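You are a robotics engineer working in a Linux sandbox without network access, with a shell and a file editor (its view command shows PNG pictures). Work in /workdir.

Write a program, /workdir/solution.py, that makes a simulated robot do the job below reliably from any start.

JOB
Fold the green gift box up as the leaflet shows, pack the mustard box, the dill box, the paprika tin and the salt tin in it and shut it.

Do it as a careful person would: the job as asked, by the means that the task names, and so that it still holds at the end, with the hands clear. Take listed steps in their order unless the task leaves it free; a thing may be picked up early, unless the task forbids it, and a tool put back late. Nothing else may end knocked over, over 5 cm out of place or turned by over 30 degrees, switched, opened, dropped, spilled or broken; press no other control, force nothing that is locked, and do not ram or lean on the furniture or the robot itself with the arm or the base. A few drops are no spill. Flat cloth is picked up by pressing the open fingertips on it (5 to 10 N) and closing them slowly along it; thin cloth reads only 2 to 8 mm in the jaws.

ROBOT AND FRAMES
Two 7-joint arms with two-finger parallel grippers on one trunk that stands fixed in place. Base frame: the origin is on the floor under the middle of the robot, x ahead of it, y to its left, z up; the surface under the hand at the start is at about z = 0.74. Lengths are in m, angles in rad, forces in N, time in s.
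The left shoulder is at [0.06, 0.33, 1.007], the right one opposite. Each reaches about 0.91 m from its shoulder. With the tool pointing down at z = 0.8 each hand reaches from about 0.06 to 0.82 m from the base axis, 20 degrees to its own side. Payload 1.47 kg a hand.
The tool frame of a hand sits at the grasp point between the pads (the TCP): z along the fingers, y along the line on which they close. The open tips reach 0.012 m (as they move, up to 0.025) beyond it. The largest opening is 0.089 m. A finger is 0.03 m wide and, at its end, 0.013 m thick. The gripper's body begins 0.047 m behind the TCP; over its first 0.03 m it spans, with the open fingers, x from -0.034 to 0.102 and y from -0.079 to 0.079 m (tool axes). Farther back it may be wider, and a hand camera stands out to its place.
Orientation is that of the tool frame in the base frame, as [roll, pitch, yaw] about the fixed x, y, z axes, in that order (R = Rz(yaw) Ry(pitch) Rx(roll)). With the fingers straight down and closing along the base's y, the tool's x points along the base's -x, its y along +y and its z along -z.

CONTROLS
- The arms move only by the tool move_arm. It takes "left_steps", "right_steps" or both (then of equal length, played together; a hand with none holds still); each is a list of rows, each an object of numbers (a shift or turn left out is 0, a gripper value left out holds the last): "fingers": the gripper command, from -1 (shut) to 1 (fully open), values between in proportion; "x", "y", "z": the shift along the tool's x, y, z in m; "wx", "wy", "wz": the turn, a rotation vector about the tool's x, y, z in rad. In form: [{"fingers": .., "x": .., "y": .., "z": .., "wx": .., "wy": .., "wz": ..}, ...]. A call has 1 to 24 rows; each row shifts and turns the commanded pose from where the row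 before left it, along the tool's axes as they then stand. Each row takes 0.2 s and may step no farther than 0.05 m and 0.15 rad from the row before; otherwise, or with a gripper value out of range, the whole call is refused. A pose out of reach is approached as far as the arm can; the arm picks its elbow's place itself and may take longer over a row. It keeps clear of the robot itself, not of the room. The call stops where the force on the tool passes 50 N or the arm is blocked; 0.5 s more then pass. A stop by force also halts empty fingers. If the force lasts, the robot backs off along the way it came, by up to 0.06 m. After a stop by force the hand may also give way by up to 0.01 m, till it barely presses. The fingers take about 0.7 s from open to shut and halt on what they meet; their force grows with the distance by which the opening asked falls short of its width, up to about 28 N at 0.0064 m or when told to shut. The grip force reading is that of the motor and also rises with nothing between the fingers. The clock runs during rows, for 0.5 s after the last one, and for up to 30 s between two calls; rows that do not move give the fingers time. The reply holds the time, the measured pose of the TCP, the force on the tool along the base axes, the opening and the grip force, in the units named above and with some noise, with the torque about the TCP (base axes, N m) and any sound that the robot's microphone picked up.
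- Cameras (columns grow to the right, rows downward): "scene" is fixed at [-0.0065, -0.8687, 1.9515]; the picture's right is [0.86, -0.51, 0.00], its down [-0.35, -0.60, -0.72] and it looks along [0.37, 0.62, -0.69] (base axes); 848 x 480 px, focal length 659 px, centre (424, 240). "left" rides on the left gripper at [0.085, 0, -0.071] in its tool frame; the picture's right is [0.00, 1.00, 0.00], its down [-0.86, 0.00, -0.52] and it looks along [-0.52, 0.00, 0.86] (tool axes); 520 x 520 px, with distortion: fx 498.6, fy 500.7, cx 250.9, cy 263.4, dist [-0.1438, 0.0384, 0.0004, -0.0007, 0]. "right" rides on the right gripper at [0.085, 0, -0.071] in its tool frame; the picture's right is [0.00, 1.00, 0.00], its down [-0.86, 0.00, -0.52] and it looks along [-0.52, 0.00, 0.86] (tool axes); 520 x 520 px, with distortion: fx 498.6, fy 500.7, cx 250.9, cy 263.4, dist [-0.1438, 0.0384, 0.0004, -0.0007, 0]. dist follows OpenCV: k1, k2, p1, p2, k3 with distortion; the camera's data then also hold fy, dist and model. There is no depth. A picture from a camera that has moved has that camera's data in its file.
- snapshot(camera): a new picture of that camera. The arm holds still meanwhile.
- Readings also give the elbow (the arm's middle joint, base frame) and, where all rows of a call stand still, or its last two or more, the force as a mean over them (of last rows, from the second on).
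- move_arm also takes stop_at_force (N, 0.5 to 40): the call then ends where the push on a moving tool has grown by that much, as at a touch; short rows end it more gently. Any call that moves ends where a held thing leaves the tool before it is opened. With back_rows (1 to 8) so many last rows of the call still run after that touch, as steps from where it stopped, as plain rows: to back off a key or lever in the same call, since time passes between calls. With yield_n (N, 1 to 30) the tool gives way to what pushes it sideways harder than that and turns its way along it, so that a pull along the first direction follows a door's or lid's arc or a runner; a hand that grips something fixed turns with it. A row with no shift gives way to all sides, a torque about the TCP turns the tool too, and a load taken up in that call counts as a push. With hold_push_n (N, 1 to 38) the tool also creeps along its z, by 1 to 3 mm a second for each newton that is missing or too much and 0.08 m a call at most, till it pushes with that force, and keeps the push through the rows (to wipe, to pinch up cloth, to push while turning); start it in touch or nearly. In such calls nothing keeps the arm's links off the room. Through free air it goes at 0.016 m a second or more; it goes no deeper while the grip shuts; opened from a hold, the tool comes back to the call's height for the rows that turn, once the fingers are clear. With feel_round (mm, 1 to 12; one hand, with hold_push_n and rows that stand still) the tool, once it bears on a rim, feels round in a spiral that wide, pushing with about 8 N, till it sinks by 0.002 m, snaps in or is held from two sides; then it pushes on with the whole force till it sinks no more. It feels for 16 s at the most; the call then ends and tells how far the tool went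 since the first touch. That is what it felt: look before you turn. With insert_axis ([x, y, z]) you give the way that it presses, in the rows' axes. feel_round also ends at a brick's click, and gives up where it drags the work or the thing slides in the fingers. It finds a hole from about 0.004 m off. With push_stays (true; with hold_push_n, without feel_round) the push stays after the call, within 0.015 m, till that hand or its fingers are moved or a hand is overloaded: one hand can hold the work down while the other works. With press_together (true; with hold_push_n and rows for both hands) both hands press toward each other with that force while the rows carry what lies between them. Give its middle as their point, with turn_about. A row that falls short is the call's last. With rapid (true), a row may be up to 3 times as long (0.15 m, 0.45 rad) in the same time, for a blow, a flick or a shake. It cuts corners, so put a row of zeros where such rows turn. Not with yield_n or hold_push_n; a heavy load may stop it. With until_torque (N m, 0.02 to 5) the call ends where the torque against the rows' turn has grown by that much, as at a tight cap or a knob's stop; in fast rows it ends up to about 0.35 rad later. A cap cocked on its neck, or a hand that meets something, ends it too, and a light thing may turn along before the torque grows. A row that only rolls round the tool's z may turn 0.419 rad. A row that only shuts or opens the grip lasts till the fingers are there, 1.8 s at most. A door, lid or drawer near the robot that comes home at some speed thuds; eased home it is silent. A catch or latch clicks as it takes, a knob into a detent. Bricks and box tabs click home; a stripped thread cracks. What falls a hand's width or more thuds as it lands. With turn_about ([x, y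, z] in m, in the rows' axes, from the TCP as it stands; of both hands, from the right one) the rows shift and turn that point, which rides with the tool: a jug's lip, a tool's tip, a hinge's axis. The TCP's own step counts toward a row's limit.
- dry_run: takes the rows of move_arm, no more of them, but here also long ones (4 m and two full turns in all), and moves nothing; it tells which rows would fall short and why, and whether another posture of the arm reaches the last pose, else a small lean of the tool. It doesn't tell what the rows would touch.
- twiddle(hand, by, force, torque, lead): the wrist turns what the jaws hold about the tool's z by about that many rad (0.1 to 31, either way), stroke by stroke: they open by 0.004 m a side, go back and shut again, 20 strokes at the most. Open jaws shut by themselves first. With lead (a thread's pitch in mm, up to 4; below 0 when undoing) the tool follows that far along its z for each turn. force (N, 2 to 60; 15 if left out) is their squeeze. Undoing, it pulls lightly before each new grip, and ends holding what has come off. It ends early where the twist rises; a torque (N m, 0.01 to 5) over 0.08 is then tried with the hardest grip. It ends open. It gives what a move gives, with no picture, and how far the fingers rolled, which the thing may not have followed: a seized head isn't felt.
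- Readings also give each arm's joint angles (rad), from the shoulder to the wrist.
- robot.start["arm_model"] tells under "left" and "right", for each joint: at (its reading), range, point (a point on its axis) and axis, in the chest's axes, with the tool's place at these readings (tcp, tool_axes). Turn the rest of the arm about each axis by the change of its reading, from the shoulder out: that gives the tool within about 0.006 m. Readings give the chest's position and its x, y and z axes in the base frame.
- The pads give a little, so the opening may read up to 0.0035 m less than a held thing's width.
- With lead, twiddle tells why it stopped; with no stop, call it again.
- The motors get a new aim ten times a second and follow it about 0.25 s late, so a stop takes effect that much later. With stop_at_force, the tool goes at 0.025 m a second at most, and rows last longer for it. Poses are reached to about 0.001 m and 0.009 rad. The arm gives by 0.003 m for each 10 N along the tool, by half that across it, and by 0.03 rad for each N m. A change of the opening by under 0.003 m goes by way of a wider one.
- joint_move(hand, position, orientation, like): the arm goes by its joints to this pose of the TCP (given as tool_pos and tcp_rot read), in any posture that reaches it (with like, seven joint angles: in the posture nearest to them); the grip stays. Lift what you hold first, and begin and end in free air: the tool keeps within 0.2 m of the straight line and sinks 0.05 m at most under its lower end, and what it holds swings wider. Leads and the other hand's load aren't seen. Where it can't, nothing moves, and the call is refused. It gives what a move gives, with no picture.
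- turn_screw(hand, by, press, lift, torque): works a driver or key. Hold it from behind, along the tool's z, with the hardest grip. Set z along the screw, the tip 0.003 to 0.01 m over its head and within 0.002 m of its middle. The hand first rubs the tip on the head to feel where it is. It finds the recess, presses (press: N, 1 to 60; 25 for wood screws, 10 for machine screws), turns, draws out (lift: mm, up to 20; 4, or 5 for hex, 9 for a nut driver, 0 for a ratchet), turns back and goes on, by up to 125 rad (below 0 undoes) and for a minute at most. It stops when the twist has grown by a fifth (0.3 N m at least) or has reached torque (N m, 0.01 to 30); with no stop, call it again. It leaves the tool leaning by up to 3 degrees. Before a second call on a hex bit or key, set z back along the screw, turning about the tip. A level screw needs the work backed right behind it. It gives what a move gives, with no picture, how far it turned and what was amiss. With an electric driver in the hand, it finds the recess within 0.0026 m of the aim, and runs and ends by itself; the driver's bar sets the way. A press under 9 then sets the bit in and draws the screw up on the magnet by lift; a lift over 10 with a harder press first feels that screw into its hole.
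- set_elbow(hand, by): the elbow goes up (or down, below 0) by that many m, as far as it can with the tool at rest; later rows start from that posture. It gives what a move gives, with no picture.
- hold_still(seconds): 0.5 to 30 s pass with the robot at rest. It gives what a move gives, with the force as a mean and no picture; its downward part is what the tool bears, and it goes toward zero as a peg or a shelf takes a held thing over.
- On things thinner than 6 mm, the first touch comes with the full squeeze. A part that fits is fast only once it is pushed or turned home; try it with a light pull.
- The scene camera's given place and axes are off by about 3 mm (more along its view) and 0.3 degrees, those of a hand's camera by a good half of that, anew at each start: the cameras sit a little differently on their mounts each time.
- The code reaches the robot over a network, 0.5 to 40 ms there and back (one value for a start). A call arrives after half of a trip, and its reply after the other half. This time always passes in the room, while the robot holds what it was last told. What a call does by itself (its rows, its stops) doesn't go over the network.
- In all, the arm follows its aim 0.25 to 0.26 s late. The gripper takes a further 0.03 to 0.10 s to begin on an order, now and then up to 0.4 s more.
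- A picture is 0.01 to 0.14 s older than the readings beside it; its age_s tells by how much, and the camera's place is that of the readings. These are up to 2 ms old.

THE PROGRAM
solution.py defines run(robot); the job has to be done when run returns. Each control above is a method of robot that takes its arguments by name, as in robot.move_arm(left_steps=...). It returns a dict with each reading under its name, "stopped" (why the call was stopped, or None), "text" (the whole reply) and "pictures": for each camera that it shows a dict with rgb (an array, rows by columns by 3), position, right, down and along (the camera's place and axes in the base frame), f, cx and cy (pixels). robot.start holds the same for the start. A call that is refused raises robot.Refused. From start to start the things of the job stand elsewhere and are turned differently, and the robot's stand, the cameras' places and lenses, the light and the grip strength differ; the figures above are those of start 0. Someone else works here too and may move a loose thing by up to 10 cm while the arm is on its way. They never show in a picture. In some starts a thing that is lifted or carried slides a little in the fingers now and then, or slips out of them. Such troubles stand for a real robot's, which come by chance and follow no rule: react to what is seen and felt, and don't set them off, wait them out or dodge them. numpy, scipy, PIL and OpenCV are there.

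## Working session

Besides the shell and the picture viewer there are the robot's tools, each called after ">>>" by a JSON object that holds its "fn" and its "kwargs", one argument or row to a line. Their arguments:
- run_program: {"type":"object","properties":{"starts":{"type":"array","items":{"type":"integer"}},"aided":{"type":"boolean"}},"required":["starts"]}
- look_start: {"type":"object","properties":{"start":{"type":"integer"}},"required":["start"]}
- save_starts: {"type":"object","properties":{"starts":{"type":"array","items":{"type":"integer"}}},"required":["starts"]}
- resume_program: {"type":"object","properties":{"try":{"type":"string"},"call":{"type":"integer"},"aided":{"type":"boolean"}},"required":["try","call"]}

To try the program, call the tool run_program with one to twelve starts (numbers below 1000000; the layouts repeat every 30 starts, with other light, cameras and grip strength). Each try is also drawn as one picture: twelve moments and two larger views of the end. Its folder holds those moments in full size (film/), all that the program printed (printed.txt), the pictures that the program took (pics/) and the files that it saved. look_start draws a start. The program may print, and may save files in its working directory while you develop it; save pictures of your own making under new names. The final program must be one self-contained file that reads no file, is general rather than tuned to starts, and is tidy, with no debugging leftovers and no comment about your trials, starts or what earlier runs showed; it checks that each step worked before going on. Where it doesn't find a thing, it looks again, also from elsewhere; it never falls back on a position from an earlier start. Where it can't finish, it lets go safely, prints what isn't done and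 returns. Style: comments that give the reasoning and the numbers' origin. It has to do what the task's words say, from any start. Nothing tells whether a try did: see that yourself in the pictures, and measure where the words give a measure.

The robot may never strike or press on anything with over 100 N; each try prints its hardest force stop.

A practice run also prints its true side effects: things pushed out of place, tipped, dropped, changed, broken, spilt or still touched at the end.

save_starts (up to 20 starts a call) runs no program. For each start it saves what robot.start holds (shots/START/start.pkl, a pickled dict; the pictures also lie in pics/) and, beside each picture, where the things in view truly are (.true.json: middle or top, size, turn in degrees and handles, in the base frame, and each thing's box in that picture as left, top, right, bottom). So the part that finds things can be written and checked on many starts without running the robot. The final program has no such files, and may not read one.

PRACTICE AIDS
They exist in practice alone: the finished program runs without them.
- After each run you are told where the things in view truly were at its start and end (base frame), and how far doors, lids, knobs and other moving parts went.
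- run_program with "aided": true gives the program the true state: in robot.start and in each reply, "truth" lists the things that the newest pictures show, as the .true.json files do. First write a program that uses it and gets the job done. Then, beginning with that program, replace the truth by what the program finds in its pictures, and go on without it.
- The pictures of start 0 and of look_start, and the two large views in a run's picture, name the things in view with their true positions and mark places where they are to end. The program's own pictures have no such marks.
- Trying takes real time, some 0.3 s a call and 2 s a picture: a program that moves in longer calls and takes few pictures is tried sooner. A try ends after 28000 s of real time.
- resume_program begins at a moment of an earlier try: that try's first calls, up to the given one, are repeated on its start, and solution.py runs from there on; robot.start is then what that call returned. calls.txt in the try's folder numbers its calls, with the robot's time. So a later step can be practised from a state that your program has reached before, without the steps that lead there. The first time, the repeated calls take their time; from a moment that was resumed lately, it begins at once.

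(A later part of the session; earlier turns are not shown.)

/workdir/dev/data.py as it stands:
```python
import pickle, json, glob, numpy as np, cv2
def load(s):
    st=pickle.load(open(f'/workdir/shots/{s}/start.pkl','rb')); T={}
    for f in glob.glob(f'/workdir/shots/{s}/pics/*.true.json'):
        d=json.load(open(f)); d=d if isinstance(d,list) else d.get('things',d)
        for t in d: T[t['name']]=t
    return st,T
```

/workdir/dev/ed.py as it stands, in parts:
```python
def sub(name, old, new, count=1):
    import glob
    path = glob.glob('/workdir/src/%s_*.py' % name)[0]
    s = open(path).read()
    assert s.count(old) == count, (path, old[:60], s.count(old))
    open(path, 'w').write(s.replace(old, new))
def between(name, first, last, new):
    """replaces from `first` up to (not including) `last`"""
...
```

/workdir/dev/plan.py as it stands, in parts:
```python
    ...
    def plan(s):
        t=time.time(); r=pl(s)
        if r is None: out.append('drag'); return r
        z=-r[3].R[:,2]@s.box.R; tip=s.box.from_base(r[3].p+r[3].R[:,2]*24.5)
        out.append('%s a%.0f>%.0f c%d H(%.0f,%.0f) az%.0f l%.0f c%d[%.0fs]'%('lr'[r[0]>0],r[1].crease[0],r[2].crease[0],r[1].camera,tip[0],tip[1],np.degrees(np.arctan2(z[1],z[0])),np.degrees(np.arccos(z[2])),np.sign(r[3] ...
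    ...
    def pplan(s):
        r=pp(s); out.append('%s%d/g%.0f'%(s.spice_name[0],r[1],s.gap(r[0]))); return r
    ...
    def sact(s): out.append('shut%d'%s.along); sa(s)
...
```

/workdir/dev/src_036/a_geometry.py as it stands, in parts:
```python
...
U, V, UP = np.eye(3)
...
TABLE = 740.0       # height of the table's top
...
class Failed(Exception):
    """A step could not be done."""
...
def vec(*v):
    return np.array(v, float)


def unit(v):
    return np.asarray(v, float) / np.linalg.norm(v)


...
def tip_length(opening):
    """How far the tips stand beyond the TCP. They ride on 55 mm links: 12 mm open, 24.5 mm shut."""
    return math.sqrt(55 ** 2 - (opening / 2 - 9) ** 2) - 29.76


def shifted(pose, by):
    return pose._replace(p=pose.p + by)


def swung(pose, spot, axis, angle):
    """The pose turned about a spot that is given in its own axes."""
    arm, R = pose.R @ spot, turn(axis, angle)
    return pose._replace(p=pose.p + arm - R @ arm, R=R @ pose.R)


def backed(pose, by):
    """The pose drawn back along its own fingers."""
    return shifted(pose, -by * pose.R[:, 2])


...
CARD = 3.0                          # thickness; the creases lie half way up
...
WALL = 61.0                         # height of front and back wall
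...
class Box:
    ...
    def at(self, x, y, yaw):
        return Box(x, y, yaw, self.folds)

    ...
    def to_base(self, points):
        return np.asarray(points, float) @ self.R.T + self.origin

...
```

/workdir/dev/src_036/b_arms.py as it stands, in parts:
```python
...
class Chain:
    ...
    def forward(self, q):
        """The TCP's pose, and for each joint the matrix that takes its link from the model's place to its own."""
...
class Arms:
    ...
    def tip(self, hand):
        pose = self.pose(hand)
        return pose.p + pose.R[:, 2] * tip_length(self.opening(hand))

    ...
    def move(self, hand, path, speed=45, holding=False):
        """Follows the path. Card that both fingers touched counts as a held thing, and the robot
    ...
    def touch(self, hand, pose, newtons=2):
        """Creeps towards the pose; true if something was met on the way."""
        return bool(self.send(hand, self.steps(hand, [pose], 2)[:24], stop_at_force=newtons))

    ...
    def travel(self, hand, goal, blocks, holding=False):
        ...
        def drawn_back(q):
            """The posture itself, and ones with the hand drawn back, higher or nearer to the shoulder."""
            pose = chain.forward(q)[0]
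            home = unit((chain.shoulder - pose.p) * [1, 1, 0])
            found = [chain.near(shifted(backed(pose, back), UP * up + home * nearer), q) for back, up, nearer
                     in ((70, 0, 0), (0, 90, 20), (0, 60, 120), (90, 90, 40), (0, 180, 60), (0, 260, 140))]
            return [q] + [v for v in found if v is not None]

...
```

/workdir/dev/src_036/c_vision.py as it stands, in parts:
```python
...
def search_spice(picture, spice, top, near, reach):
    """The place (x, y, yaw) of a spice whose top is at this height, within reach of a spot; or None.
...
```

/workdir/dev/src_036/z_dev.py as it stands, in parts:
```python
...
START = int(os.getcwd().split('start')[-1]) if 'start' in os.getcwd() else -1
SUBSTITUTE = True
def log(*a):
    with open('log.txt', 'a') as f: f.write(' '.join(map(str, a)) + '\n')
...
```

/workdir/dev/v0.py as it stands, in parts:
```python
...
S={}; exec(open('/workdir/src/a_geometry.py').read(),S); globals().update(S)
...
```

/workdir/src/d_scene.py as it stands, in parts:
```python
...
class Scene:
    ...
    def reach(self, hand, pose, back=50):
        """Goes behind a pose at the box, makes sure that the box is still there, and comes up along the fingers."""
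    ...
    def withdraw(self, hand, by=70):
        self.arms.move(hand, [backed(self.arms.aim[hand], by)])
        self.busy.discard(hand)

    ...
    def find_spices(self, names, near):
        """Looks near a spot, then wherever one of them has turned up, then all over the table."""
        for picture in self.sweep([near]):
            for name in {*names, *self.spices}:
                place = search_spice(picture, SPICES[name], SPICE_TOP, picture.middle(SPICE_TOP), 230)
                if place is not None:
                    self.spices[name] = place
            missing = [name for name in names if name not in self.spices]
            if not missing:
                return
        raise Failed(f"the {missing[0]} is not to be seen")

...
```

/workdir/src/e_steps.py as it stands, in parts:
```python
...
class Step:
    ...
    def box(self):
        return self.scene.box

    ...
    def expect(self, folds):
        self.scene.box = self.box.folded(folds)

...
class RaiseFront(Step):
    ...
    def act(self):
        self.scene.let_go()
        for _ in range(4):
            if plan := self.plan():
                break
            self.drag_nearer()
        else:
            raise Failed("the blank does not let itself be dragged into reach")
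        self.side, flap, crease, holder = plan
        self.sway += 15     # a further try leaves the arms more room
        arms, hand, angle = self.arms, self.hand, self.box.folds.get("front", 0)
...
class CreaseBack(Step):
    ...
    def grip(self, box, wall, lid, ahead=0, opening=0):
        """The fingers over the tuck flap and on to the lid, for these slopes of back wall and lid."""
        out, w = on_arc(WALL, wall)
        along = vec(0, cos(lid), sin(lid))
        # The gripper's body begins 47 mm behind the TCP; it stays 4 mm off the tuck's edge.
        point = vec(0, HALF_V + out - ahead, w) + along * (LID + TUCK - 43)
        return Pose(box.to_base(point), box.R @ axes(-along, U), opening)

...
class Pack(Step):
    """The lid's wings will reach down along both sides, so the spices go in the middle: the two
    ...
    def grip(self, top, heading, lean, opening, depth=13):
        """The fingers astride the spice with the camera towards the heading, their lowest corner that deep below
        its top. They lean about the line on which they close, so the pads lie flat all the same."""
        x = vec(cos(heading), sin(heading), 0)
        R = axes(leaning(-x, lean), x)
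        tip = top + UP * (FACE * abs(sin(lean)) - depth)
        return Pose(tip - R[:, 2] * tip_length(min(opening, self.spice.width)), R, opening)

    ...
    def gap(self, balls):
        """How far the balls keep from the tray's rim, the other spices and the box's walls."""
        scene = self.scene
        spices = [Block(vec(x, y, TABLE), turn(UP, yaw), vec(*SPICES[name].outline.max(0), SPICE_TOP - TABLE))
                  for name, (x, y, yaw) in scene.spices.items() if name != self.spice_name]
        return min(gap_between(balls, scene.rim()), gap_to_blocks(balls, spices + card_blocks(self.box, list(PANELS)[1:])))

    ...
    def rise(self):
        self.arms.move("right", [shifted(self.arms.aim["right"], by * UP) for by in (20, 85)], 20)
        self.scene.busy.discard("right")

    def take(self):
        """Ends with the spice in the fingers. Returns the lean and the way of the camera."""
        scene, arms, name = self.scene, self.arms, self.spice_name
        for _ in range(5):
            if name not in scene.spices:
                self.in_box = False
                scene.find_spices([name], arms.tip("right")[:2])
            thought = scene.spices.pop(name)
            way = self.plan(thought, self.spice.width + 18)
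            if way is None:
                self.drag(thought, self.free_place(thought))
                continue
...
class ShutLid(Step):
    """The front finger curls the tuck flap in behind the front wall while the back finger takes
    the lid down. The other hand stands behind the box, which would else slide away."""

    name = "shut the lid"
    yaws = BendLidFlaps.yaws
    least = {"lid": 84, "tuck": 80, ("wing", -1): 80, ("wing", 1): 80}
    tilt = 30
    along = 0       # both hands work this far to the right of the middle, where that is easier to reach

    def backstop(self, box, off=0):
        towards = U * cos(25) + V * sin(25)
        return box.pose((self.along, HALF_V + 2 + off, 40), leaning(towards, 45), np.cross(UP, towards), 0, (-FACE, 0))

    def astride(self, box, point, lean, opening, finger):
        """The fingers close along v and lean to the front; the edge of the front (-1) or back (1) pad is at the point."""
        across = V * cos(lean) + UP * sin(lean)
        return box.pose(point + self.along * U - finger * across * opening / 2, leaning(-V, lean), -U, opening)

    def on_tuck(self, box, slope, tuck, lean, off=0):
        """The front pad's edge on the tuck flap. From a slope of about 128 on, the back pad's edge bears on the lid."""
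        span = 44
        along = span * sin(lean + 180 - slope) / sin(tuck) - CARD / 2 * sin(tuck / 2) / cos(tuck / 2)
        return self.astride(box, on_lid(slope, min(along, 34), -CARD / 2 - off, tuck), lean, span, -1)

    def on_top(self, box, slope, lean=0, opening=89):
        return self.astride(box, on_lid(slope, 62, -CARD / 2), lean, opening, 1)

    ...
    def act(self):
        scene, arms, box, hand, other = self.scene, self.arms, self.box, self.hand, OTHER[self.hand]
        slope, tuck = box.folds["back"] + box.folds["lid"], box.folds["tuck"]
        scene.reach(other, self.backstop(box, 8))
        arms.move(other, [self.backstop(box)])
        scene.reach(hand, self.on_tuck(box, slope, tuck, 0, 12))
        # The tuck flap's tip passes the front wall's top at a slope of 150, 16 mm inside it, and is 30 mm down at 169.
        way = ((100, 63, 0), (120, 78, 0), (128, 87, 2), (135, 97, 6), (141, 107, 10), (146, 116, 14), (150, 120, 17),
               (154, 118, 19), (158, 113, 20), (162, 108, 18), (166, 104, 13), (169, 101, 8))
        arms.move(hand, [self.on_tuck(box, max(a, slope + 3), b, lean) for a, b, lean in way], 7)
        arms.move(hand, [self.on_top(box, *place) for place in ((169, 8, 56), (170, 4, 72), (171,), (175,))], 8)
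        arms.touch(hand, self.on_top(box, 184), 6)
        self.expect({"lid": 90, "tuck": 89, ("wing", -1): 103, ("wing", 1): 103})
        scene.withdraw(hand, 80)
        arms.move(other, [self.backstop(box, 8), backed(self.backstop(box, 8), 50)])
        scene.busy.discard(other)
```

```bash
cd /workdir; cat src/y_fixed.py src/z_dev.py dev/plan.py dev/mk.sh dev/pl.sh dev/sum.sh dev/ed.py; ls dev runs
```

```text
FIXED = {'arm_model': {'left': {'at': [0.69482, -0.24417, -0.24295, 2.07485, -0.06039, 1.30463, -2.66634], 'range': [[-3.05433, 3.05433], [-2.02458, 2.05949], [-3.05433, 3.05433], [-0.05236, 3.15905], [-3.05433, 3.05433], [-1.65806, 3.10669], [-3.05433, 3.05433]], 'point': [[0.06, 0.33, 0.0], [0.06, 0.33, 0.0], [0.0056, 0.3753, 0.2843], [0.0517, 0.3534, 0.2966], [0.3658, 0.1972, 0.2811], [0.3658, 0.1972, 0.2811], [0.4334, 0.1624, 0.1841]], 'axis': [[0.0, 0.0, -1.0], [0.6403, 0.7681, 0.0], [0.1857, -0.1548, -0.9703], [0.4422, 0.895, -0.0581], [-0.858, 0.4411, 0.2632], [0.4572, 0.8894, 0.0001], [0.0001, -0.0001, 1.0]], 'slides': [False, False, False, False, False, False, False], 'tcp': [0.4334, 0.1624, 0.0343], 'tool_axes': [[-1.0, -0.0004, 0.0001], [-0.0004, 1.0, 0.0001], [-0.0001, 0.0001, -1.0]]}, 'right': {'at': [1.39557, -0.60493, -0.784, 2.05722, -0.41347, 1.54217, -2.42095], 'range': [[-3.05433, 3.05433], [-2.02458, 2.05949], [-3.05433, 3.05433], [-0.05236, 3.15905], [-3.05433, 3.05433], [-1.65806, 3.10669], [-3.05433, 3.05433]], 'point': [[0.06, -0.33, 0.0], [0.06, -0.33, 0.0], [0.0309, -0.4941, 0.241], [0.0728, -0.4704, 0.2622], [0.352, -0.2665, 0.3233], [0.352, -0.2665, 0.3233], [0.4091, -0.2163, 0.2263]], 'axis': [[0.0, 0.0, 1.0], [-0.9847, 0.1744, 0.0], [-0.0992, -0.5599, 0.8226], [-0.5959, 0.6955, 0.4016], [0.7509, 0.6598, -0.0286], [-0.6601, 0.7512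, -0.0001], [0.0001, 0.0, -1.0]], 'slides': [False, False, False, False, False, False, False], 'tcp': [0.4091, -0.2163, 0.0765], 'tool_axes': [[-1.0, -0.0004, -0.0001], [-0.0004, 1.0, 0.0], [0.0001, 0.0, -1.0]]}}, 'chest position': [-0.0, -0.0, 1.0071], 'chest axes': [[1.0, 0.0004, 0.0], [-0.0004, 1.0, 0.0], [0.0, 0.0, 1.0]]}


import os, time, sys, pickle
np.set_printoptions(precision=1, suppress=True, linewidth=170)
START = int(os.getcwd().split('start')[-1]) if 'start' in os.getcwd() else -1
SUBSTITUTE = True
def log(*a):
    with open('log.txt', 'a') as f: f.write(' '.join(map(str, a)) + '\n')
NAMES = {'front wall': 'front', 'back wall': 'back', 'lid': 'lid', 'tuck flap': 'tuck'}
for s_, n_ in ((-1, 'left'), (1, 'right')):
    for a_, b_ in (('front ear', 'front ear'), ('back ear', 'back ear'), ('lid wing', 'wing'), ('outer wall', 'outer'), ('wall top', 'strip'), ('inner wall', 'inner')):
        NAMES[n_ + ' ' + a_] = (b_, s_)
SHORT = {v: ''.join(w[0] for w in k.split()) for k, v in NAMES.items()}
TRUE_NAME = {v: k for k, v in NAMES.items()}
I_ = lambda v: ','.join('%d' % round(float(x)) for x in v)
class Spy:
    """passes calls on, collects truth"""
    def __init__(s, robot):
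        s.r = robot; s.start = dict(robot.start); s.Refused = robot.Refused; s.truth = {}; s.n = 0; s.seen = {}; s.lines = set(); s.kept = []
        for k, v in FIXED.items(): s.start.setdefault(k, v)
        s.take(robot.start); s.scene = None; s.places = {}
    def take(s, r):
        s.fresh = []
        for t in r.get('truth', []):
            n = t['name'].replace('green gift box ', ''); s.truth[n] = t; s.fresh.append(n)
        for line in r.get('text', '').split('\n'):
            if not re.match(r'(t|chest \w+|(left|right)_(tool_pos|tcp_rot|ft_force|wrist_torque|opening|gripper_force|joint angles|elbow|mean force)):', line) and line.strip():
                key = re.sub(r'[-\d.]+', '', line)
                if key not in s.lines or 'heard' in line or 'reach' in line:
                    s.lines.add(key); log('   TEXT', line[:160])
        if r.get('stopped') and 'as was asked' not in r['stopped']: log('   STOP', r['stopped'][:100])
        return r
    def changes(s):
        T = s.truth; out = []
        for n in T:
            if 'now' in T[n] and n in NAMES and abs(T[n]['now'] - s.seen.get(n, 0)) >= 0.9:
                s.seen[n] = T[n]['now']; out.append('%s=%.0f' % (SHORT[NAMES[n]], s.seen[n]))
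            if n in SPICES and 'centre' in T[n]:
                p = 1000 * np.array(T[n]['centre'])
                if np.abs(p - s.places.setdefault(n, p)).max() > 2.5:
                    s.places[n] = p; out.append('%s@%s/%.0f' % (n[0], I_(s.scene.box.from_base(p)), T[n].get('tilt', 0)))
        return ' '.join(out)
    def true_place(s):
        b = s.truth.get('green gift box')
        return None if not b else vec(1000 * b['centre'][0], 1000 * b['centre'][1], b['yaw'])
    def off(s, B):
        p = s.true_place()
        return '' if p is None or B is None else 'box ' + I_([*B.from_base([*p[:2], TABLE])[:2], wrap(p[2] - B.yaw), s.truth['green gift box'].get('tilt', 0)])
    def __getattr__(s, name):
        def f(**kw):
            s.n += 1
            r = s.take(getattr(s.r, name)(**kw))
            chain, fr = [], sys._getframe(1)
            while fr:
                chain.append(fr); fr = fr.f_back
            names = [c.f_code.co_name for c in chain]
            via = [n for n in names if n not in ('call', 'send', 'f', 'survey_', 'carry_out', 'carry_out_', 'run', 'run_', 'done_', 'act_', '<module>')][:3]
            line = next((c.f_lineno for c in chain if c.f_code.co_name in ('act', 'slide_box')), 0)
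            B = s.scene.box if s.scene and s.scene.box else Box(0, 0, 0)
            if name == 'snapshot':
                log('%d snap %s %s' % (s.n, kw['camera'], '<'.join(via[1:])), s.changes())
            else:
                h = 'left' if 'left_steps' in kw else 'right' if 'right_steps' in kw else s.hand
                s.hand = h
                R = Rotation.from_euler('xyz', r[h + '_tcp_rot']).as_matrix(); o = 1000 * r[h + '_opening']
                tip = 1000 * np.array(r[h + '_tool_pos']) + R[:, 2] * tip_length(min(o, 89))
                log('%d t%.0f %s:%d %s' % (s.n, r['t'], '<'.join(via[:2]), line, h[0]), I_(B.from_base(tip)), 'F', I_(np.array(r[h + '_ft_force']) @ B.R), 'o%.0f' % o,
                    'H%.0f' % r[OTHER[h] + '_ft_force'][2], s.off(B), s.changes())
            return r
        return f
    hand = "left"; step = None
def state_of(scene):
    B = scene.box
    return dict(box=B and (B.x, B.y, B.yaw, dict(B.folds)), edge=scene.edge, tray=scene.tray, spices=dict(scene.spices), shifts=dict(scene.shifts), busy=set(scene.busy))
_init, _picture, _survey, _carry_out, _run, _find_blank, _find_tray, _best_place = Scene.__init__, Scene.picture, Scene.survey, carry_out, run, Scene.find_blank, Scene.find_tray, best_place
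def init_(s, robot):
    _init(s, robot); robot.scene = s
Scene.__init__ = init_
def picture_(s, camera):
    spy = s.arms.robot; p = _picture(s, camera); names = []; fr = sys._getframe(1)
    while fr: names.append(fr.f_code.co_name); fr = fr.f_back
    spy.kept.append(dict(n=spy.n, camera=camera, balls=np.vstack([s.arms.balls(h) for h in OTHER]), state=state_of(s), truth=dict(spy.truth), fresh=list(spy.fresh), via=names[:6], step=getattr(spy, 'step', None)))
    pickle.dump(spy.kept, open('kept.pkl', 'wb'))
    return p
Scene.picture = picture_
def survey_(s, hand, creases=(), *a, **k):
    spy = s.arms.robot; t = time.process_time(); before = s.box; failure = None
    try: p = _survey(s, hand, creases, *a, **k)
    except Failed as e:
        if not (SUBSTITUTE and spy.truth): raise
        failure = e; p = s.picture(hand)
    spy.kept[-1]['creases'] = list(creases); spy.kept[-1]['result'] = state_of(s)['box']
    if s.box.folds.get('back', 0) > 60: creases = list(dict.fromkeys([*creases, 'lid']))
    true = {c: spy.truth[TRUE_NAME[c]]['now'] for c in creases if TRUE_NAME[c] in spy.fresh}
    log('SURVEY', I_([s.box.x, s.box.y, s.box.yaw]), spy.off(s.box), ' '.join('%s=%.0f(%s)' % (SHORT[c], s.box.folds.get(c, 0), '%.0f' % true[c] if c in true else '?') for c in creases), 'cpu%.1f' % (time.process_time() - t))
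    if SUBSTITUTE and spy.truth:
        place = spy.true_place(); wrong = {c: a for c, a in true.items() if abs(a - s.box.folds.get(c, 0)) > 15}
        if failure or wrong or np.linalg.norm(place[:2] - (s.box.x, s.box.y)) > 6:
            log('VISION-ERR', failure, wrong)
            s.box = before.at(place[0], place[1], before.yaw + wrap(place[2] - before.yaw)).folded(true)
    return p
Scene.survey = survey_
def find_blank_(s):
    _find_blank(s); log('BLANK', I_([s.box.x, s.box.y, s.box.yaw]), s.arms.robot.off(s.box), 'edge', s.edge, s.shifts['left'], s.shifts['right'], 'cpu%.0f' % time.process_time())
Scene.find_blank = find_blank_
def find_tray_(s):
    _find_tray(s); T = s.arms.robot.truth
    log('TRAY', s.tray, *(n[0] + ' ' + (I_(p[:2] - 1000 * np.array(T[n]['centre'][:2])) if n in T else I_(p)) for n, p in s.spices.items()), 'cpu%.0f' % time.process_time())
Scene.find_tray = find_tray_
def best_place(scene, steps):
    t = time.process_time(); b = _best_place(scene, steps); log('PLACE', I_([b.x, b.y, b.yaw]), 'cpu%.1f' % (time.process_time() - t)); return b
def carry_out(scene, steps):
    spy = scene.arms.robot; spy.step = steps[0].name
    log('STEP', steps[0].name, 'call', spy.n, 'cpu%.0f' % time.process_time())
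    spy.__dict__.setdefault('states', {})[spy.n] = dict(state_of(scene), left=len(steps), holding=dict(scene.arms.holding)); pickle.dump(spy.states, open('states.pkl', 'wb'))
    return _carry_out(scene, steps)
def failed_init(s, m):
    Exception.__init__(s, m)
    if 'come out' not in m: log('FAILED', m)
Failed.__init__ = failed_init
def run(robot):
    spy = Spy(robot)
    try: (experiment if 'experiment' in globals() else _run)(spy)
    finally: log('END cpu%.0f' % time.process_time())
# runs the whole job on a kinematic stand-in (no vision, no physics): reach, collisions, number of carries
import sys,glob,json,time; sys.path.insert(0,'/workdir/dev')
import numpy as np
from fake import Fake
import v0
from data import load
import os
SMOKE=os.environ.get('SMOKE')
if SMOKE: os.makedirs('/tmp/smoke',exist_ok=True); os.chdir('/tmp/smoke'); os.system('rm -f /tmp/smoke/*')
def test(start,move=None,verbose=False):
    S={}
    for f in ['/workdir/solution.py'] if SMOKE else sorted(glob.glob('/workdir/src/[a-h]_*.py')): exec(compile(open(f).read(),f,'exec'),S)
    st,T=load(start); b,_=v0.true_box(T); f=Fake(S,start); f.hands=5
    Scene,Arms,Box=S['Scene'],S['Arms'],S['Box']; out=[]
    sp={n:np.array([1000*T[n]['centre'][0],1000*T[n]['centre'][1],T[n]['yaw']]) for n in S['SPICES']}
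    if move is not None: b=Box(b.x+move[0],b.y+move[1],b.yaw)
    if not SMOKE: Scene.picture=lambda s,c: type('P',(),{'middle':lambda s,z:np.zeros(3)})()
    S['box_moved']=lambda *a: False
    S['search_box']=lambda *a: Box(b.x,b.y,b.yaw)
    S['calibrated']=lambda p,c,box:(box,{})
    S['table_edge']=lambda p: json.load(open('/workdir/dev/edges.json'))[str(start)]
    S['measure_box']=lambda p,box,c: box
    names={id(v):k for k,v in S['SPICES'].items()}
    S['search_spice']=lambda p,spice,*a: sp[names[id(spice)]]
    S['search_tray']=lambda p,m: np.r_[m,sp['dill box'][2]-3]
    g=Arms.grip
    def grip(s,h,o):
        g(s,h,o); c=sys._getframe(1); s.clicks+=1
        return c.f_locals['self'].spice.width if c.f_code.co_name=='take' else 3
    Arms.grip=grip
    op=Arms.opening; Arms.opening=lambda s,h: 7 if sys._getframe(1).f_code.co_name=='fold_wing' else op(s,h)
    le=S['RaiseFront'].lift_edge
    def lift(s,*a):
        fo=Arms.force; Arms.force=lambda s_,h: -20*a[0].inwards*(sys._getframe(1).f_code.co_name=='lift_edge'); le(s,*a); Arms.force=fo
    S['RaiseFront'].lift_edge=lift
    Arms.touch_=Arms.touch; Arms.touch=lambda s,*a: s.touch_(*a) or True
    bp=S['best_place']
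    def best_place(scene,steps):
        t=time.time(); r=bp(scene,steps); out.append('%s@%.0f,%.0f,%.0f[%.0fs]'%(type(steps[0]).__name__[:6]+('%+d'%steps[0].side),r.x-scene.edge,r.y,r.yaw,time.time()-t)); return r
    S['best_place']=best_place
    pl=S['RaiseFront'].plan
    def plan(s):
        t=time.time(); r=pl(s)
        if r is None: out.append('drag'); return r
        z=-r[3].R[:,2]@s.box.R; tip=s.box.from_base(r[3].p+r[3].R[:,2]*24.5)
        out.append('%s a%.0f>%.0f c%d H(%.0f,%.0f) az%.0f l%.0f c%d[%.0fs]'%('lr'[r[0]>0],r[1].crease[0],r[2].crease[0],r[1].camera,tip[0],tip[1],np.degrees(np.arctan2(z[1],z[0])),np.degrees(np.arccos(z[2])),np.sign(r[3].R[:,0]@(z*[1,1,0]@s.box.R.T)),time.time()-t)); return r
    S['RaiseFront'].plan=plan
    pp=S['Pack'].plan
    def pplan(s):
        r=pp(s); out.append('%s%d/g%.0f'%(s.spice_name[0],r[1],s.gap(r[0]))); return r
    S['Pack'].plan=pplan
    sa=S['ShutLid'].act
    def sact(s): out.append('shut%d'%s.along); sa(s)
    S['ShutLid'].act=sact
    F=S['Failed']
    def init(s,m): Exception.__init__(s,m); ('come out' in m) or out.append('!!'+m)
    if not SMOKE: F.__init__=init
    S['print']=lambda m: out.append('' if 'folded, packed' in m else m[:90])
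    t=time.time(); S['run'](f)
    print(start,'t%.0f cpu%.0f'%(f.r['t'],time.time()-t),' '.join(out),flush=True)
if __name__=='__main__':
    for a in sys.argv[1:]: test(int(a))
#!/bin/bash
# mk.sh [experiment.py ...] : dev build
cd /workdir; cat src/[a-h]_*.py src/y_fixed.py src/z_dev.py "$@" > solution.py; python -c "import ast;ast.parse(open('solution.py').read())"; date +%T
#!/bin/bash
# pl.sh STARTS... : kinematic dry run, two at a time
cd /workdir; export OMP_NUM_THREADS=1
echo "$@" | tr ' ' '\n' | xargs -P2 -I{} sh -c 'python dev/plan.py {} > /tmp/plan_{}.txt 2>&1'
for s in "$@"; do grep -v J7 /tmp/plan_$s.txt | tail -${TAIL:-400} | cut -c1-420 | awk '/HANDS|UNREACH|jump/{n[$1 $2]++; if(n[$1 $2]>2) next} {print}' | tail -7; done
#!/bin/bash
# sum.sh RUN START : the outline of a try's log
grep -E "^(STEP|PLACE|SURVEY|FAILED|END|BLANK|TRAY|VISION)|STOP|heard" /workdir/runs/$1_start$2/log.txt | grep -v "held thing" | cut -c1-${3:-125} | sed 's/ cpu[0-9.]*$//; s/^SURVEY [-0-9,]* box/S/; s/^STEP /# /; s/VISION-ERR/VERR/; s/   TEXT heard://; s/the box is not to be seen.*should have/UNSEEN/; s/   STOP stopped in//' | awk '/^#/{printf "\n%s",$0; next} {printf " | %s",$0}'; echo
def sub(name, old, new, count=1):
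    import glob
    path = glob.glob('/workdir/src/%s_*.py' % name)[0]
    s = open(path).read()
    assert s.count(old) == count, (path, old[:60], s.count(old))
    open(path, 'w').write(s.replace(old, new))
def between(name, first, last, new):
    """replaces from `first` up to (not including) `last`"""
    import glob
    path = glob.glob('/workdir/src/%s_*.py' % name)[0]
    s = open(path).read()
    assert s.count(first) == 1, (first, s.count(first))
    i = s.index(first); j = s.index(last, i + 1) if last else len(s)
    open(path, 'w').write(s[:i] + new + s[j:])
dev:
comp.py
d_steps_old.py
data.py
e1.py
e2.py
e3.py
e4.py
e5.py
e6.py
e7.py
ed.py
edges.json
edges.py
fake.py
fk.py
grid.py
hand.py
kp.py
lay.py
lg.sh
lib0.py
lib1.py
m.png
mk.sh
mkres.py
model.txt
mont.py
o1.txt
o2.txt
ortho.png
ortho.py
ortho_raw.png
pl.sh
plan.py
planA.py
res.py
sheet.py
sheet0.png
sheet12.png
sheet18.png
sheet24.png
sheet6.png
smoke_exp.py
src_026
src_029
src_031
src_033
src_034
src_036
src_pre_scene
src_vis1
sum.sh
t_all.py
t_arm.py
t_dark.py
t_gap.py
t_gap2.py
t_lid.py
t_lid2.py
t_pack.py
t_salt.py
t_shut.py
top.py
v0.py
vv.py
x1.py
x2.py
x3.py
x4.py
x5.py
x6.py
x7.py
x_probe.py
x_sab.py
z_dev_old.py

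runs:
002_start1
004_start0
005_start0
006_start18
007_start18
008_start18
010_start18
010_start48
010_start78
011_start18
011_start48
011_start78
012_start18
012_start48
012_start78
013_start16
013_start46
013_start76
014_start16
015_start16
016_start16
017_start16
018_start16
019_start16
020_start16
020_start46
021_start16
021_start46
022_start16
023_start16
024_start16
025_start16
026_start16
027_start34
027_start37
027_start39
027_start42
027_start43
027_start51
027_start55
027_start59
028_start0
028_start13
028_start16
028_start20
028_start29
028_start5
029_start0
029_start16
029_start20
029_start29
030_start13
030_start4
031_start0
031_start13
031_start16
031_start20
031_start29
031_start6
032_start0
033_start0
033_start13
033_start16
033_start20
033_start29
033_start6
034_start0
034_start1
034_start16
034_start2
034_start20
034_start29
034_start3
034_start5
035_start1
036_start0
036_start1
036_start10
036_start16
036_start20
036_start25
036_start3
036_start6
```

```bash
cd /workdir/dev; cat fake.py; cat x_sab.py; python - <<'EOF'
from ed import *
sub('b', '''            """The posture itself, and ones with the hand drawn back, higher or nearer to the shoulder."""
            pose = chain.forward(q)[0]
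            home = unit((chain.shoulder - pose.p) * [1, 1, 0])
''', '''            """The posture itself, and ones with the hand drawn back, higher or nearer to the shoulder.
            A load is not taken nearer, where it would hang beyond the table's edge."""
            pose = chain.forward(q)[0]
            home = unit((chain.shoulder - pose.p) * [1, 1, 0]) * (not holding)
''')
sub('d', '''"""Looks near a spot, then wherever one of them has turned up, then all over the table."""''',
 '''"""Looks near a spot, then all over the table. The places of their neighbours are renewed on the way."""''')
between('e', '''        scene.reach(hand, self.on_tuck(box, slope, tuck, 0, 12))
''', None, '''        if slope < 160:
            scene.reach(hand, self.on_tuck(box, slope, tuck, 0, 12))
            # The tuck flap's tip passes the front wall's top at a slope of 150, 16 mm inside it, and is 30 mm down at 169.
            way = ((100, 63, 0), (120, 78, 0), (128, 87, 2), (135, 97, 6), (141, 107, 10), (146, 116, 14), (150, 120, 17),
                   (154, 118, 19), (158, 113, 20), (162, 108, 18), (166, 104, 13), (169, 101, 8))
            arms.move(hand, [self.on_tuck(box, max(a, slope + 3), b, lean) for a, b, lean in way], 7)
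            arms.move(hand, [self.on_top(box, *place) for place in ((169, 8, 56), (170, 4, 72), (171,), (175,))], 8)
        else:       # the tuck flap is in already
            scene.reach(hand, self.on_top(box, 158))
        arms.touch(hand, self.on_top(box, 184), 10)
        # The last 10 degrees don't show in the box's outline, but they are felt: each is 1 mm at the fingertip.
        self.felt_shut = arms.tip(hand)[2] < TABLE + WALL + CARD + 1
        self.expect({"lid": 90, "tuck": 89, ("wing", -1): 103, ("wing", 1): 103})
        scene.withdraw(hand, 80)
        arms.move(other, [self.backstop(box, 8), backed(self.backstop(box, 8), 50)])
        scene.busy.discard(other)

    def done(self):
        return super().done() and self.felt_shut
''')
sub('e', '''    along = 0       # both hands work this far to the right of the middle, where that is easier to reach
''', '''    along = 0       # both hands work this far to the right of the middle, where that is easier to reach
    felt_shut = False
''')
sub('f', 'for _ in range(4):', 'for _ in range(5):')
EOF
```

```text
# kinematic stand-in for the robot: checks reach and row limits offline
import pickle, numpy as np, cv2, json, glob, os, sys
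from scipy.spatial.transform import Rotation as Rot
class Fake:
    class Refused(Exception): pass
    def __init__(s, S, start):
        s.S=S; s.start=pickle.load(open(f'/workdir/shots/{start}/start.pkl','rb')); s.r={k:v for k,v in s.start.items() if k not in('pictures',)}
        T={}
        for f in glob.glob(f'/workdir/shots/{start}/pics/*.true.json'):
            d=json.load(open(f)); d=d if isinstance(d,list) else d.get('things',d)
            for t in d: T[t['name']]=t
        s.T=T
        if os.environ.get('AIDED'): s.start['truth']=list(T.values())
        s.ch={h:S['Chain'](s.start['arm_model'][h],s.start['chest position'],s.start['chest axes']) for h in('left','right')}
        s.trace=[]; s.hook=None; s.hands=float(os.environ.get("HANDS",12))
    def move_arm(s,left_steps=None,right_steps=None,**kw):
        for h,rows in(('left',left_steps),('right',right_steps)):
            if not rows: continue
            assert len(rows)<=24
            p=np.array(s.r[h+'_tool_pos']);R=Rot.from_euler('xyz',s.r[h+'_tcp_rot']).as_matrix();q=np.array(s.r[h+'_joint angles'])
            for r in rows:
                d=np.array([r.get(k,0) for k in'xyz']);w=np.array([r.get('w'+k,0) for k in'xyz'])
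                assert np.linalg.norm(d)<=0.05 and np.linalg.norm(w)<=0.15,(d,w)
                p=p+R@d;R=R@cv2.Rodrigues(w)[0]
                q1=s.ch[h].near(s.S['Pose'](p*1000,R),q)
                if q1 is None: print('  UNREACHABLE',h,p.round(3),q.round(2))
                else:
                    if np.abs(q1-q).max()>1.15: print('  jump',h,p.round(3),(q1-q).round(2))
                    q=q1
                if 'fingers' in r: s.r[h+'_opening']=(r['fingers']+1)*0.0445
                s.r['t']+=0.2
                o='left' if h=='right' else 'right'
                g=s.S['gap_between'](s.ch[h].balls(q,s.r[h+'_opening']*1000),s.ch[o].balls(np.array(s.r[o+'_joint angles']),s.r[o+'_opening']*1000))
                if g<s.hands: print('  HANDS',h,'t%.0f'%s.r['t'],p.round(3),'gap %.0f'%g)
                if abs(q[6])>2.85: print('  J7',h,'t%.0f'%s.r['t'],q.round(2))
                if s.hook: s.hook(h,p*1000,R,s.r[h+'_opening']*1000,q)
            s.r[h+'_tool_pos']=p;s.r[h+'_tcp_rot']=Rot.from_matrix(R).as_euler('xyz');s.r[h+'_joint angles']=q
            s.r[h+'_ft_force']=[0,0,0.]
            if kw.get('push_stays'): s.r[h+'_ft_force']=[0,0,kw['hold_push_n']]
        s.r['t']+=0.5
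        return dict(s.r,stopped=None,text='')
    def hold_still(s,seconds): s.r['t']+=seconds; return dict(s.r,stopped=None,text='')
    def snapshot(s,camera): return dict(pictures={camera:s.start['pictures'][camera]},text='')

if START == 29:
    _act, _on = ShutLid.act, ShutLid.on_tuck
    def act_(s):
        s.tries = getattr(s, 'tries', 0) + 1
        s.spoil = s.tries == 1
        try: _act(s)
        finally: s.spoil = False
    def on_(s, box, slope, tuck, lean, off=0):
        if getattr(s, 'spoil', False): tuck = min(tuck, 72); slope = min(slope, 160)
        return _on(s, box, slope, tuck, lean, off)
    ShutLid.act, ShutLid.on_tuck = act_, on_
```

```bash
cd /workdir; python - <<'EOF'
s=open('dev/plan.py').read()
s=s.replace("""    S['search_spice']=lambda p,spice,*a: sp[names[id(spice)]]
""","""    def search_spice(p,spice,*a):
        c=sys._getframe(1)
        if c.f_code.co_name=='done':
            k=c.f_locals['self']; return np.r_[k.box.to_base(k.slot)[:2],k.box.yaw+90]
        return sp[names[id(spice)]]
    S['search_spice']=search_spice
""")
s=s.replace("""    def pplan(s):
        r=pp(s); out.append('%s%d/g%.0f'%(s.spice_name[0],r[1],s.gap(r[0]))); return r
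""","""    def pplan(s,*a):
        t=time.time(); r=pp(s,*a); out.append('%s%s[%.0fs]'%(s.spice_name[0],r and r[1],time.time()-t)); return r
""")
s=s.replace("""    def sact(s): out.append('shut%d'%s.along); sa(s)""","""    def sact(s): out.append('shut%d'%s.along); sa(s); s.felt_shut=True""")
open('dev/plan.py','w').write(s)
EOF
dev/mk.sh; (SMOKE=1 OMP_NUM_THREADS=1 python dev/plan.py 20 2>&1 | grep -v J7 | tail -12 | cut -c1-400); dev/pl.sh 10 18 25 29 0 5
```

```text
18:51:47
  UNREACHABLE right [ 0.4 -0.3  1.1] [-1.1 -0.7  0.9  2.1  0.5  1.5  2.7]
20 t644 cpu32 r a-25>40 c1 H(-30,29) az150 l40 c1[9s] LiftBa-1@95,140,-0[5s] FoldEa-1@95,140,-90[0s] m0[0s] d0[0s] p0[1s] s0[1s] shut0 
10 t658 cpu29 l a25>-40 c1 H(62,35) az0 l32 c1[4s] LiftBa-1@95,140,-0[3s] FoldEa-1@75,200,-90[3s] LiftSi+1@95,180,-105[3s] Pack+1@75,140,-90[0s] m0[0s] d18[0s] p18[1s] s-12[1s] shut30 
18 t651 cpu31 r a-25>40 c-1 H(-29,29) az150 l32 c1[12s] LiftBa-1@95,140,0[4s] FoldEa-1@75,140,-90[1s] m0[0s] d0[0s] p0[1s] s-12[1s] shut55 
25 t701 cpu36 drag l a25>-40 c1 H(64,38) az-15 l40 c1[2s] LiftBa-1@95,160,0[2s] FoldEa-1@95,300,-75[2s] FoldEa+1@75,300,-90[2s] LiftSi+1@95,380,-90[2s] RollSi+1@75,180,-90[5s] m18[0s] d18[0s] p18[1s] s18[1s] BendLi+1@75,160,-97[1s] shut0 
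29 t628 cpu30 r a-45>-40 c1 H(-65,29) az150 l40 c1[10s] LiftBa-1@95,140,-0[4s] FoldEa-1@75,140,-90[1s] m18[0s] d0[0s] p0[1s] s18[1s] shut30 
0 t655 cpu33 l a45>40 c1 H(65,29) az30 l40 c1[7s] LiftBa-1@95,140,0[6s] FoldEa-1@95,340,-90[5s] Pack+1@95,140,-90[0s] m18[0s] d0[0s] p0[1s] s0[1s] shut0 
5 t659 cpu31 r a-45>40 c-1 H(-48,28) az150 l25 c1[11s] LiftBa-1@95,140,0[5s] FoldEa-1@95,140,-90[0s] m0[0s] d0[0s] p0[1s] s0[1s] shut0 
```

```bash
cd /workdir; python - <<'EOF'
s=open('src/z_dev.py').read()
s=s.replace("SUBSTITUTE = True","SUBSTITUTE = False")
s=s.replace("""    if SUBSTITUTE and spy.truth:
        place""","""    if spy.truth:
        place""")
s=s.replace("""            s.box = before.at(place[0]""","""            if SUBSTITUTE: s.box = before.at(place[0]""")
open('src/z_dev.py','w').write(s)
EOF
cat > dev/x_sab2.py <<'EOF'

_put, _plan, _take, _pdone = Pack.put_down, Pack.plan, Pack.take, Pack.done
SPOIL = {20: {'dill box': ('shift', 22, 0, 0)}, 25: {'mustard box': ('drag',), 'paprika tin': ('drag',)},
         1: {'paprika tin': ('shift', -8, -18, 0), 'salt tin': ('drop', 60)}, 3: {'mustard box': ('shift', -5, -6, 22), 'dill box': ('drop', 0)}}.get(START, {})
def put_(s, pose):
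    k = SPOIL.get(s.spice_name)
    if k and k[0] == 'shift':
        del SPOIL[s.spice_name]; log('SABOTAGE', k)
        pose = swung(shifted(pose, s.box.R @ vec(k[1], k[2], 0)), vec(0, 0, tip_length(42)), UP, k[3])
        if k[1] > 15:
            pose = shifted(pose, 4 * UP); s.arms.move('right', [shifted(pose, 25 * UP)], 20, holding=True); s.arms.grip('right', 52); s.rise(); return
    _put(s, pose)
def plan_(s, place, opening, depth=13):
    k = SPOIL.get(s.spice_name)
    if k and k[0] == 'drag':
        del SPOIL[s.spice_name]; log('SABOTAGE', k); return None
    return _plan(s, place, opening, depth)
def take_(s):
    r = _take(s); k = SPOIL.get(s.spice_name)
    if k and k[0] == 'drop':
        del SPOIL[s.spice_name]; log('SABOTAGE', k)
        p = shifted(s.arms.aim['right'], 75 * UP); s.arms.move('right', [p], 20, holding=True)
        if k[1]: s.arms.move('right', [shifted(p, vec(0, -150 - p.p[1] + s.scene.tray[1] + 300, 0))], 20, holding=True)
        s.arms.grip('right', 60); raise Failed('sabotage')
    return r
def pdone_(s):
    r = _pdone(s); log('PACKED', s.spice_name, r, s.in_box, s.scene.spices.get(s.spice_name)); return r
Pack.put_down, Pack.plan, Pack.take, Pack.done = put_, plan_, take_, pdone_
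EOF
sed -i 's/(STEP|PLACE|/(STEP|PACKED|SABOT|PLACE|/' dev/sum.sh; dev/mk.sh dev/x_sab2.py
```

```text
18:54:34
```

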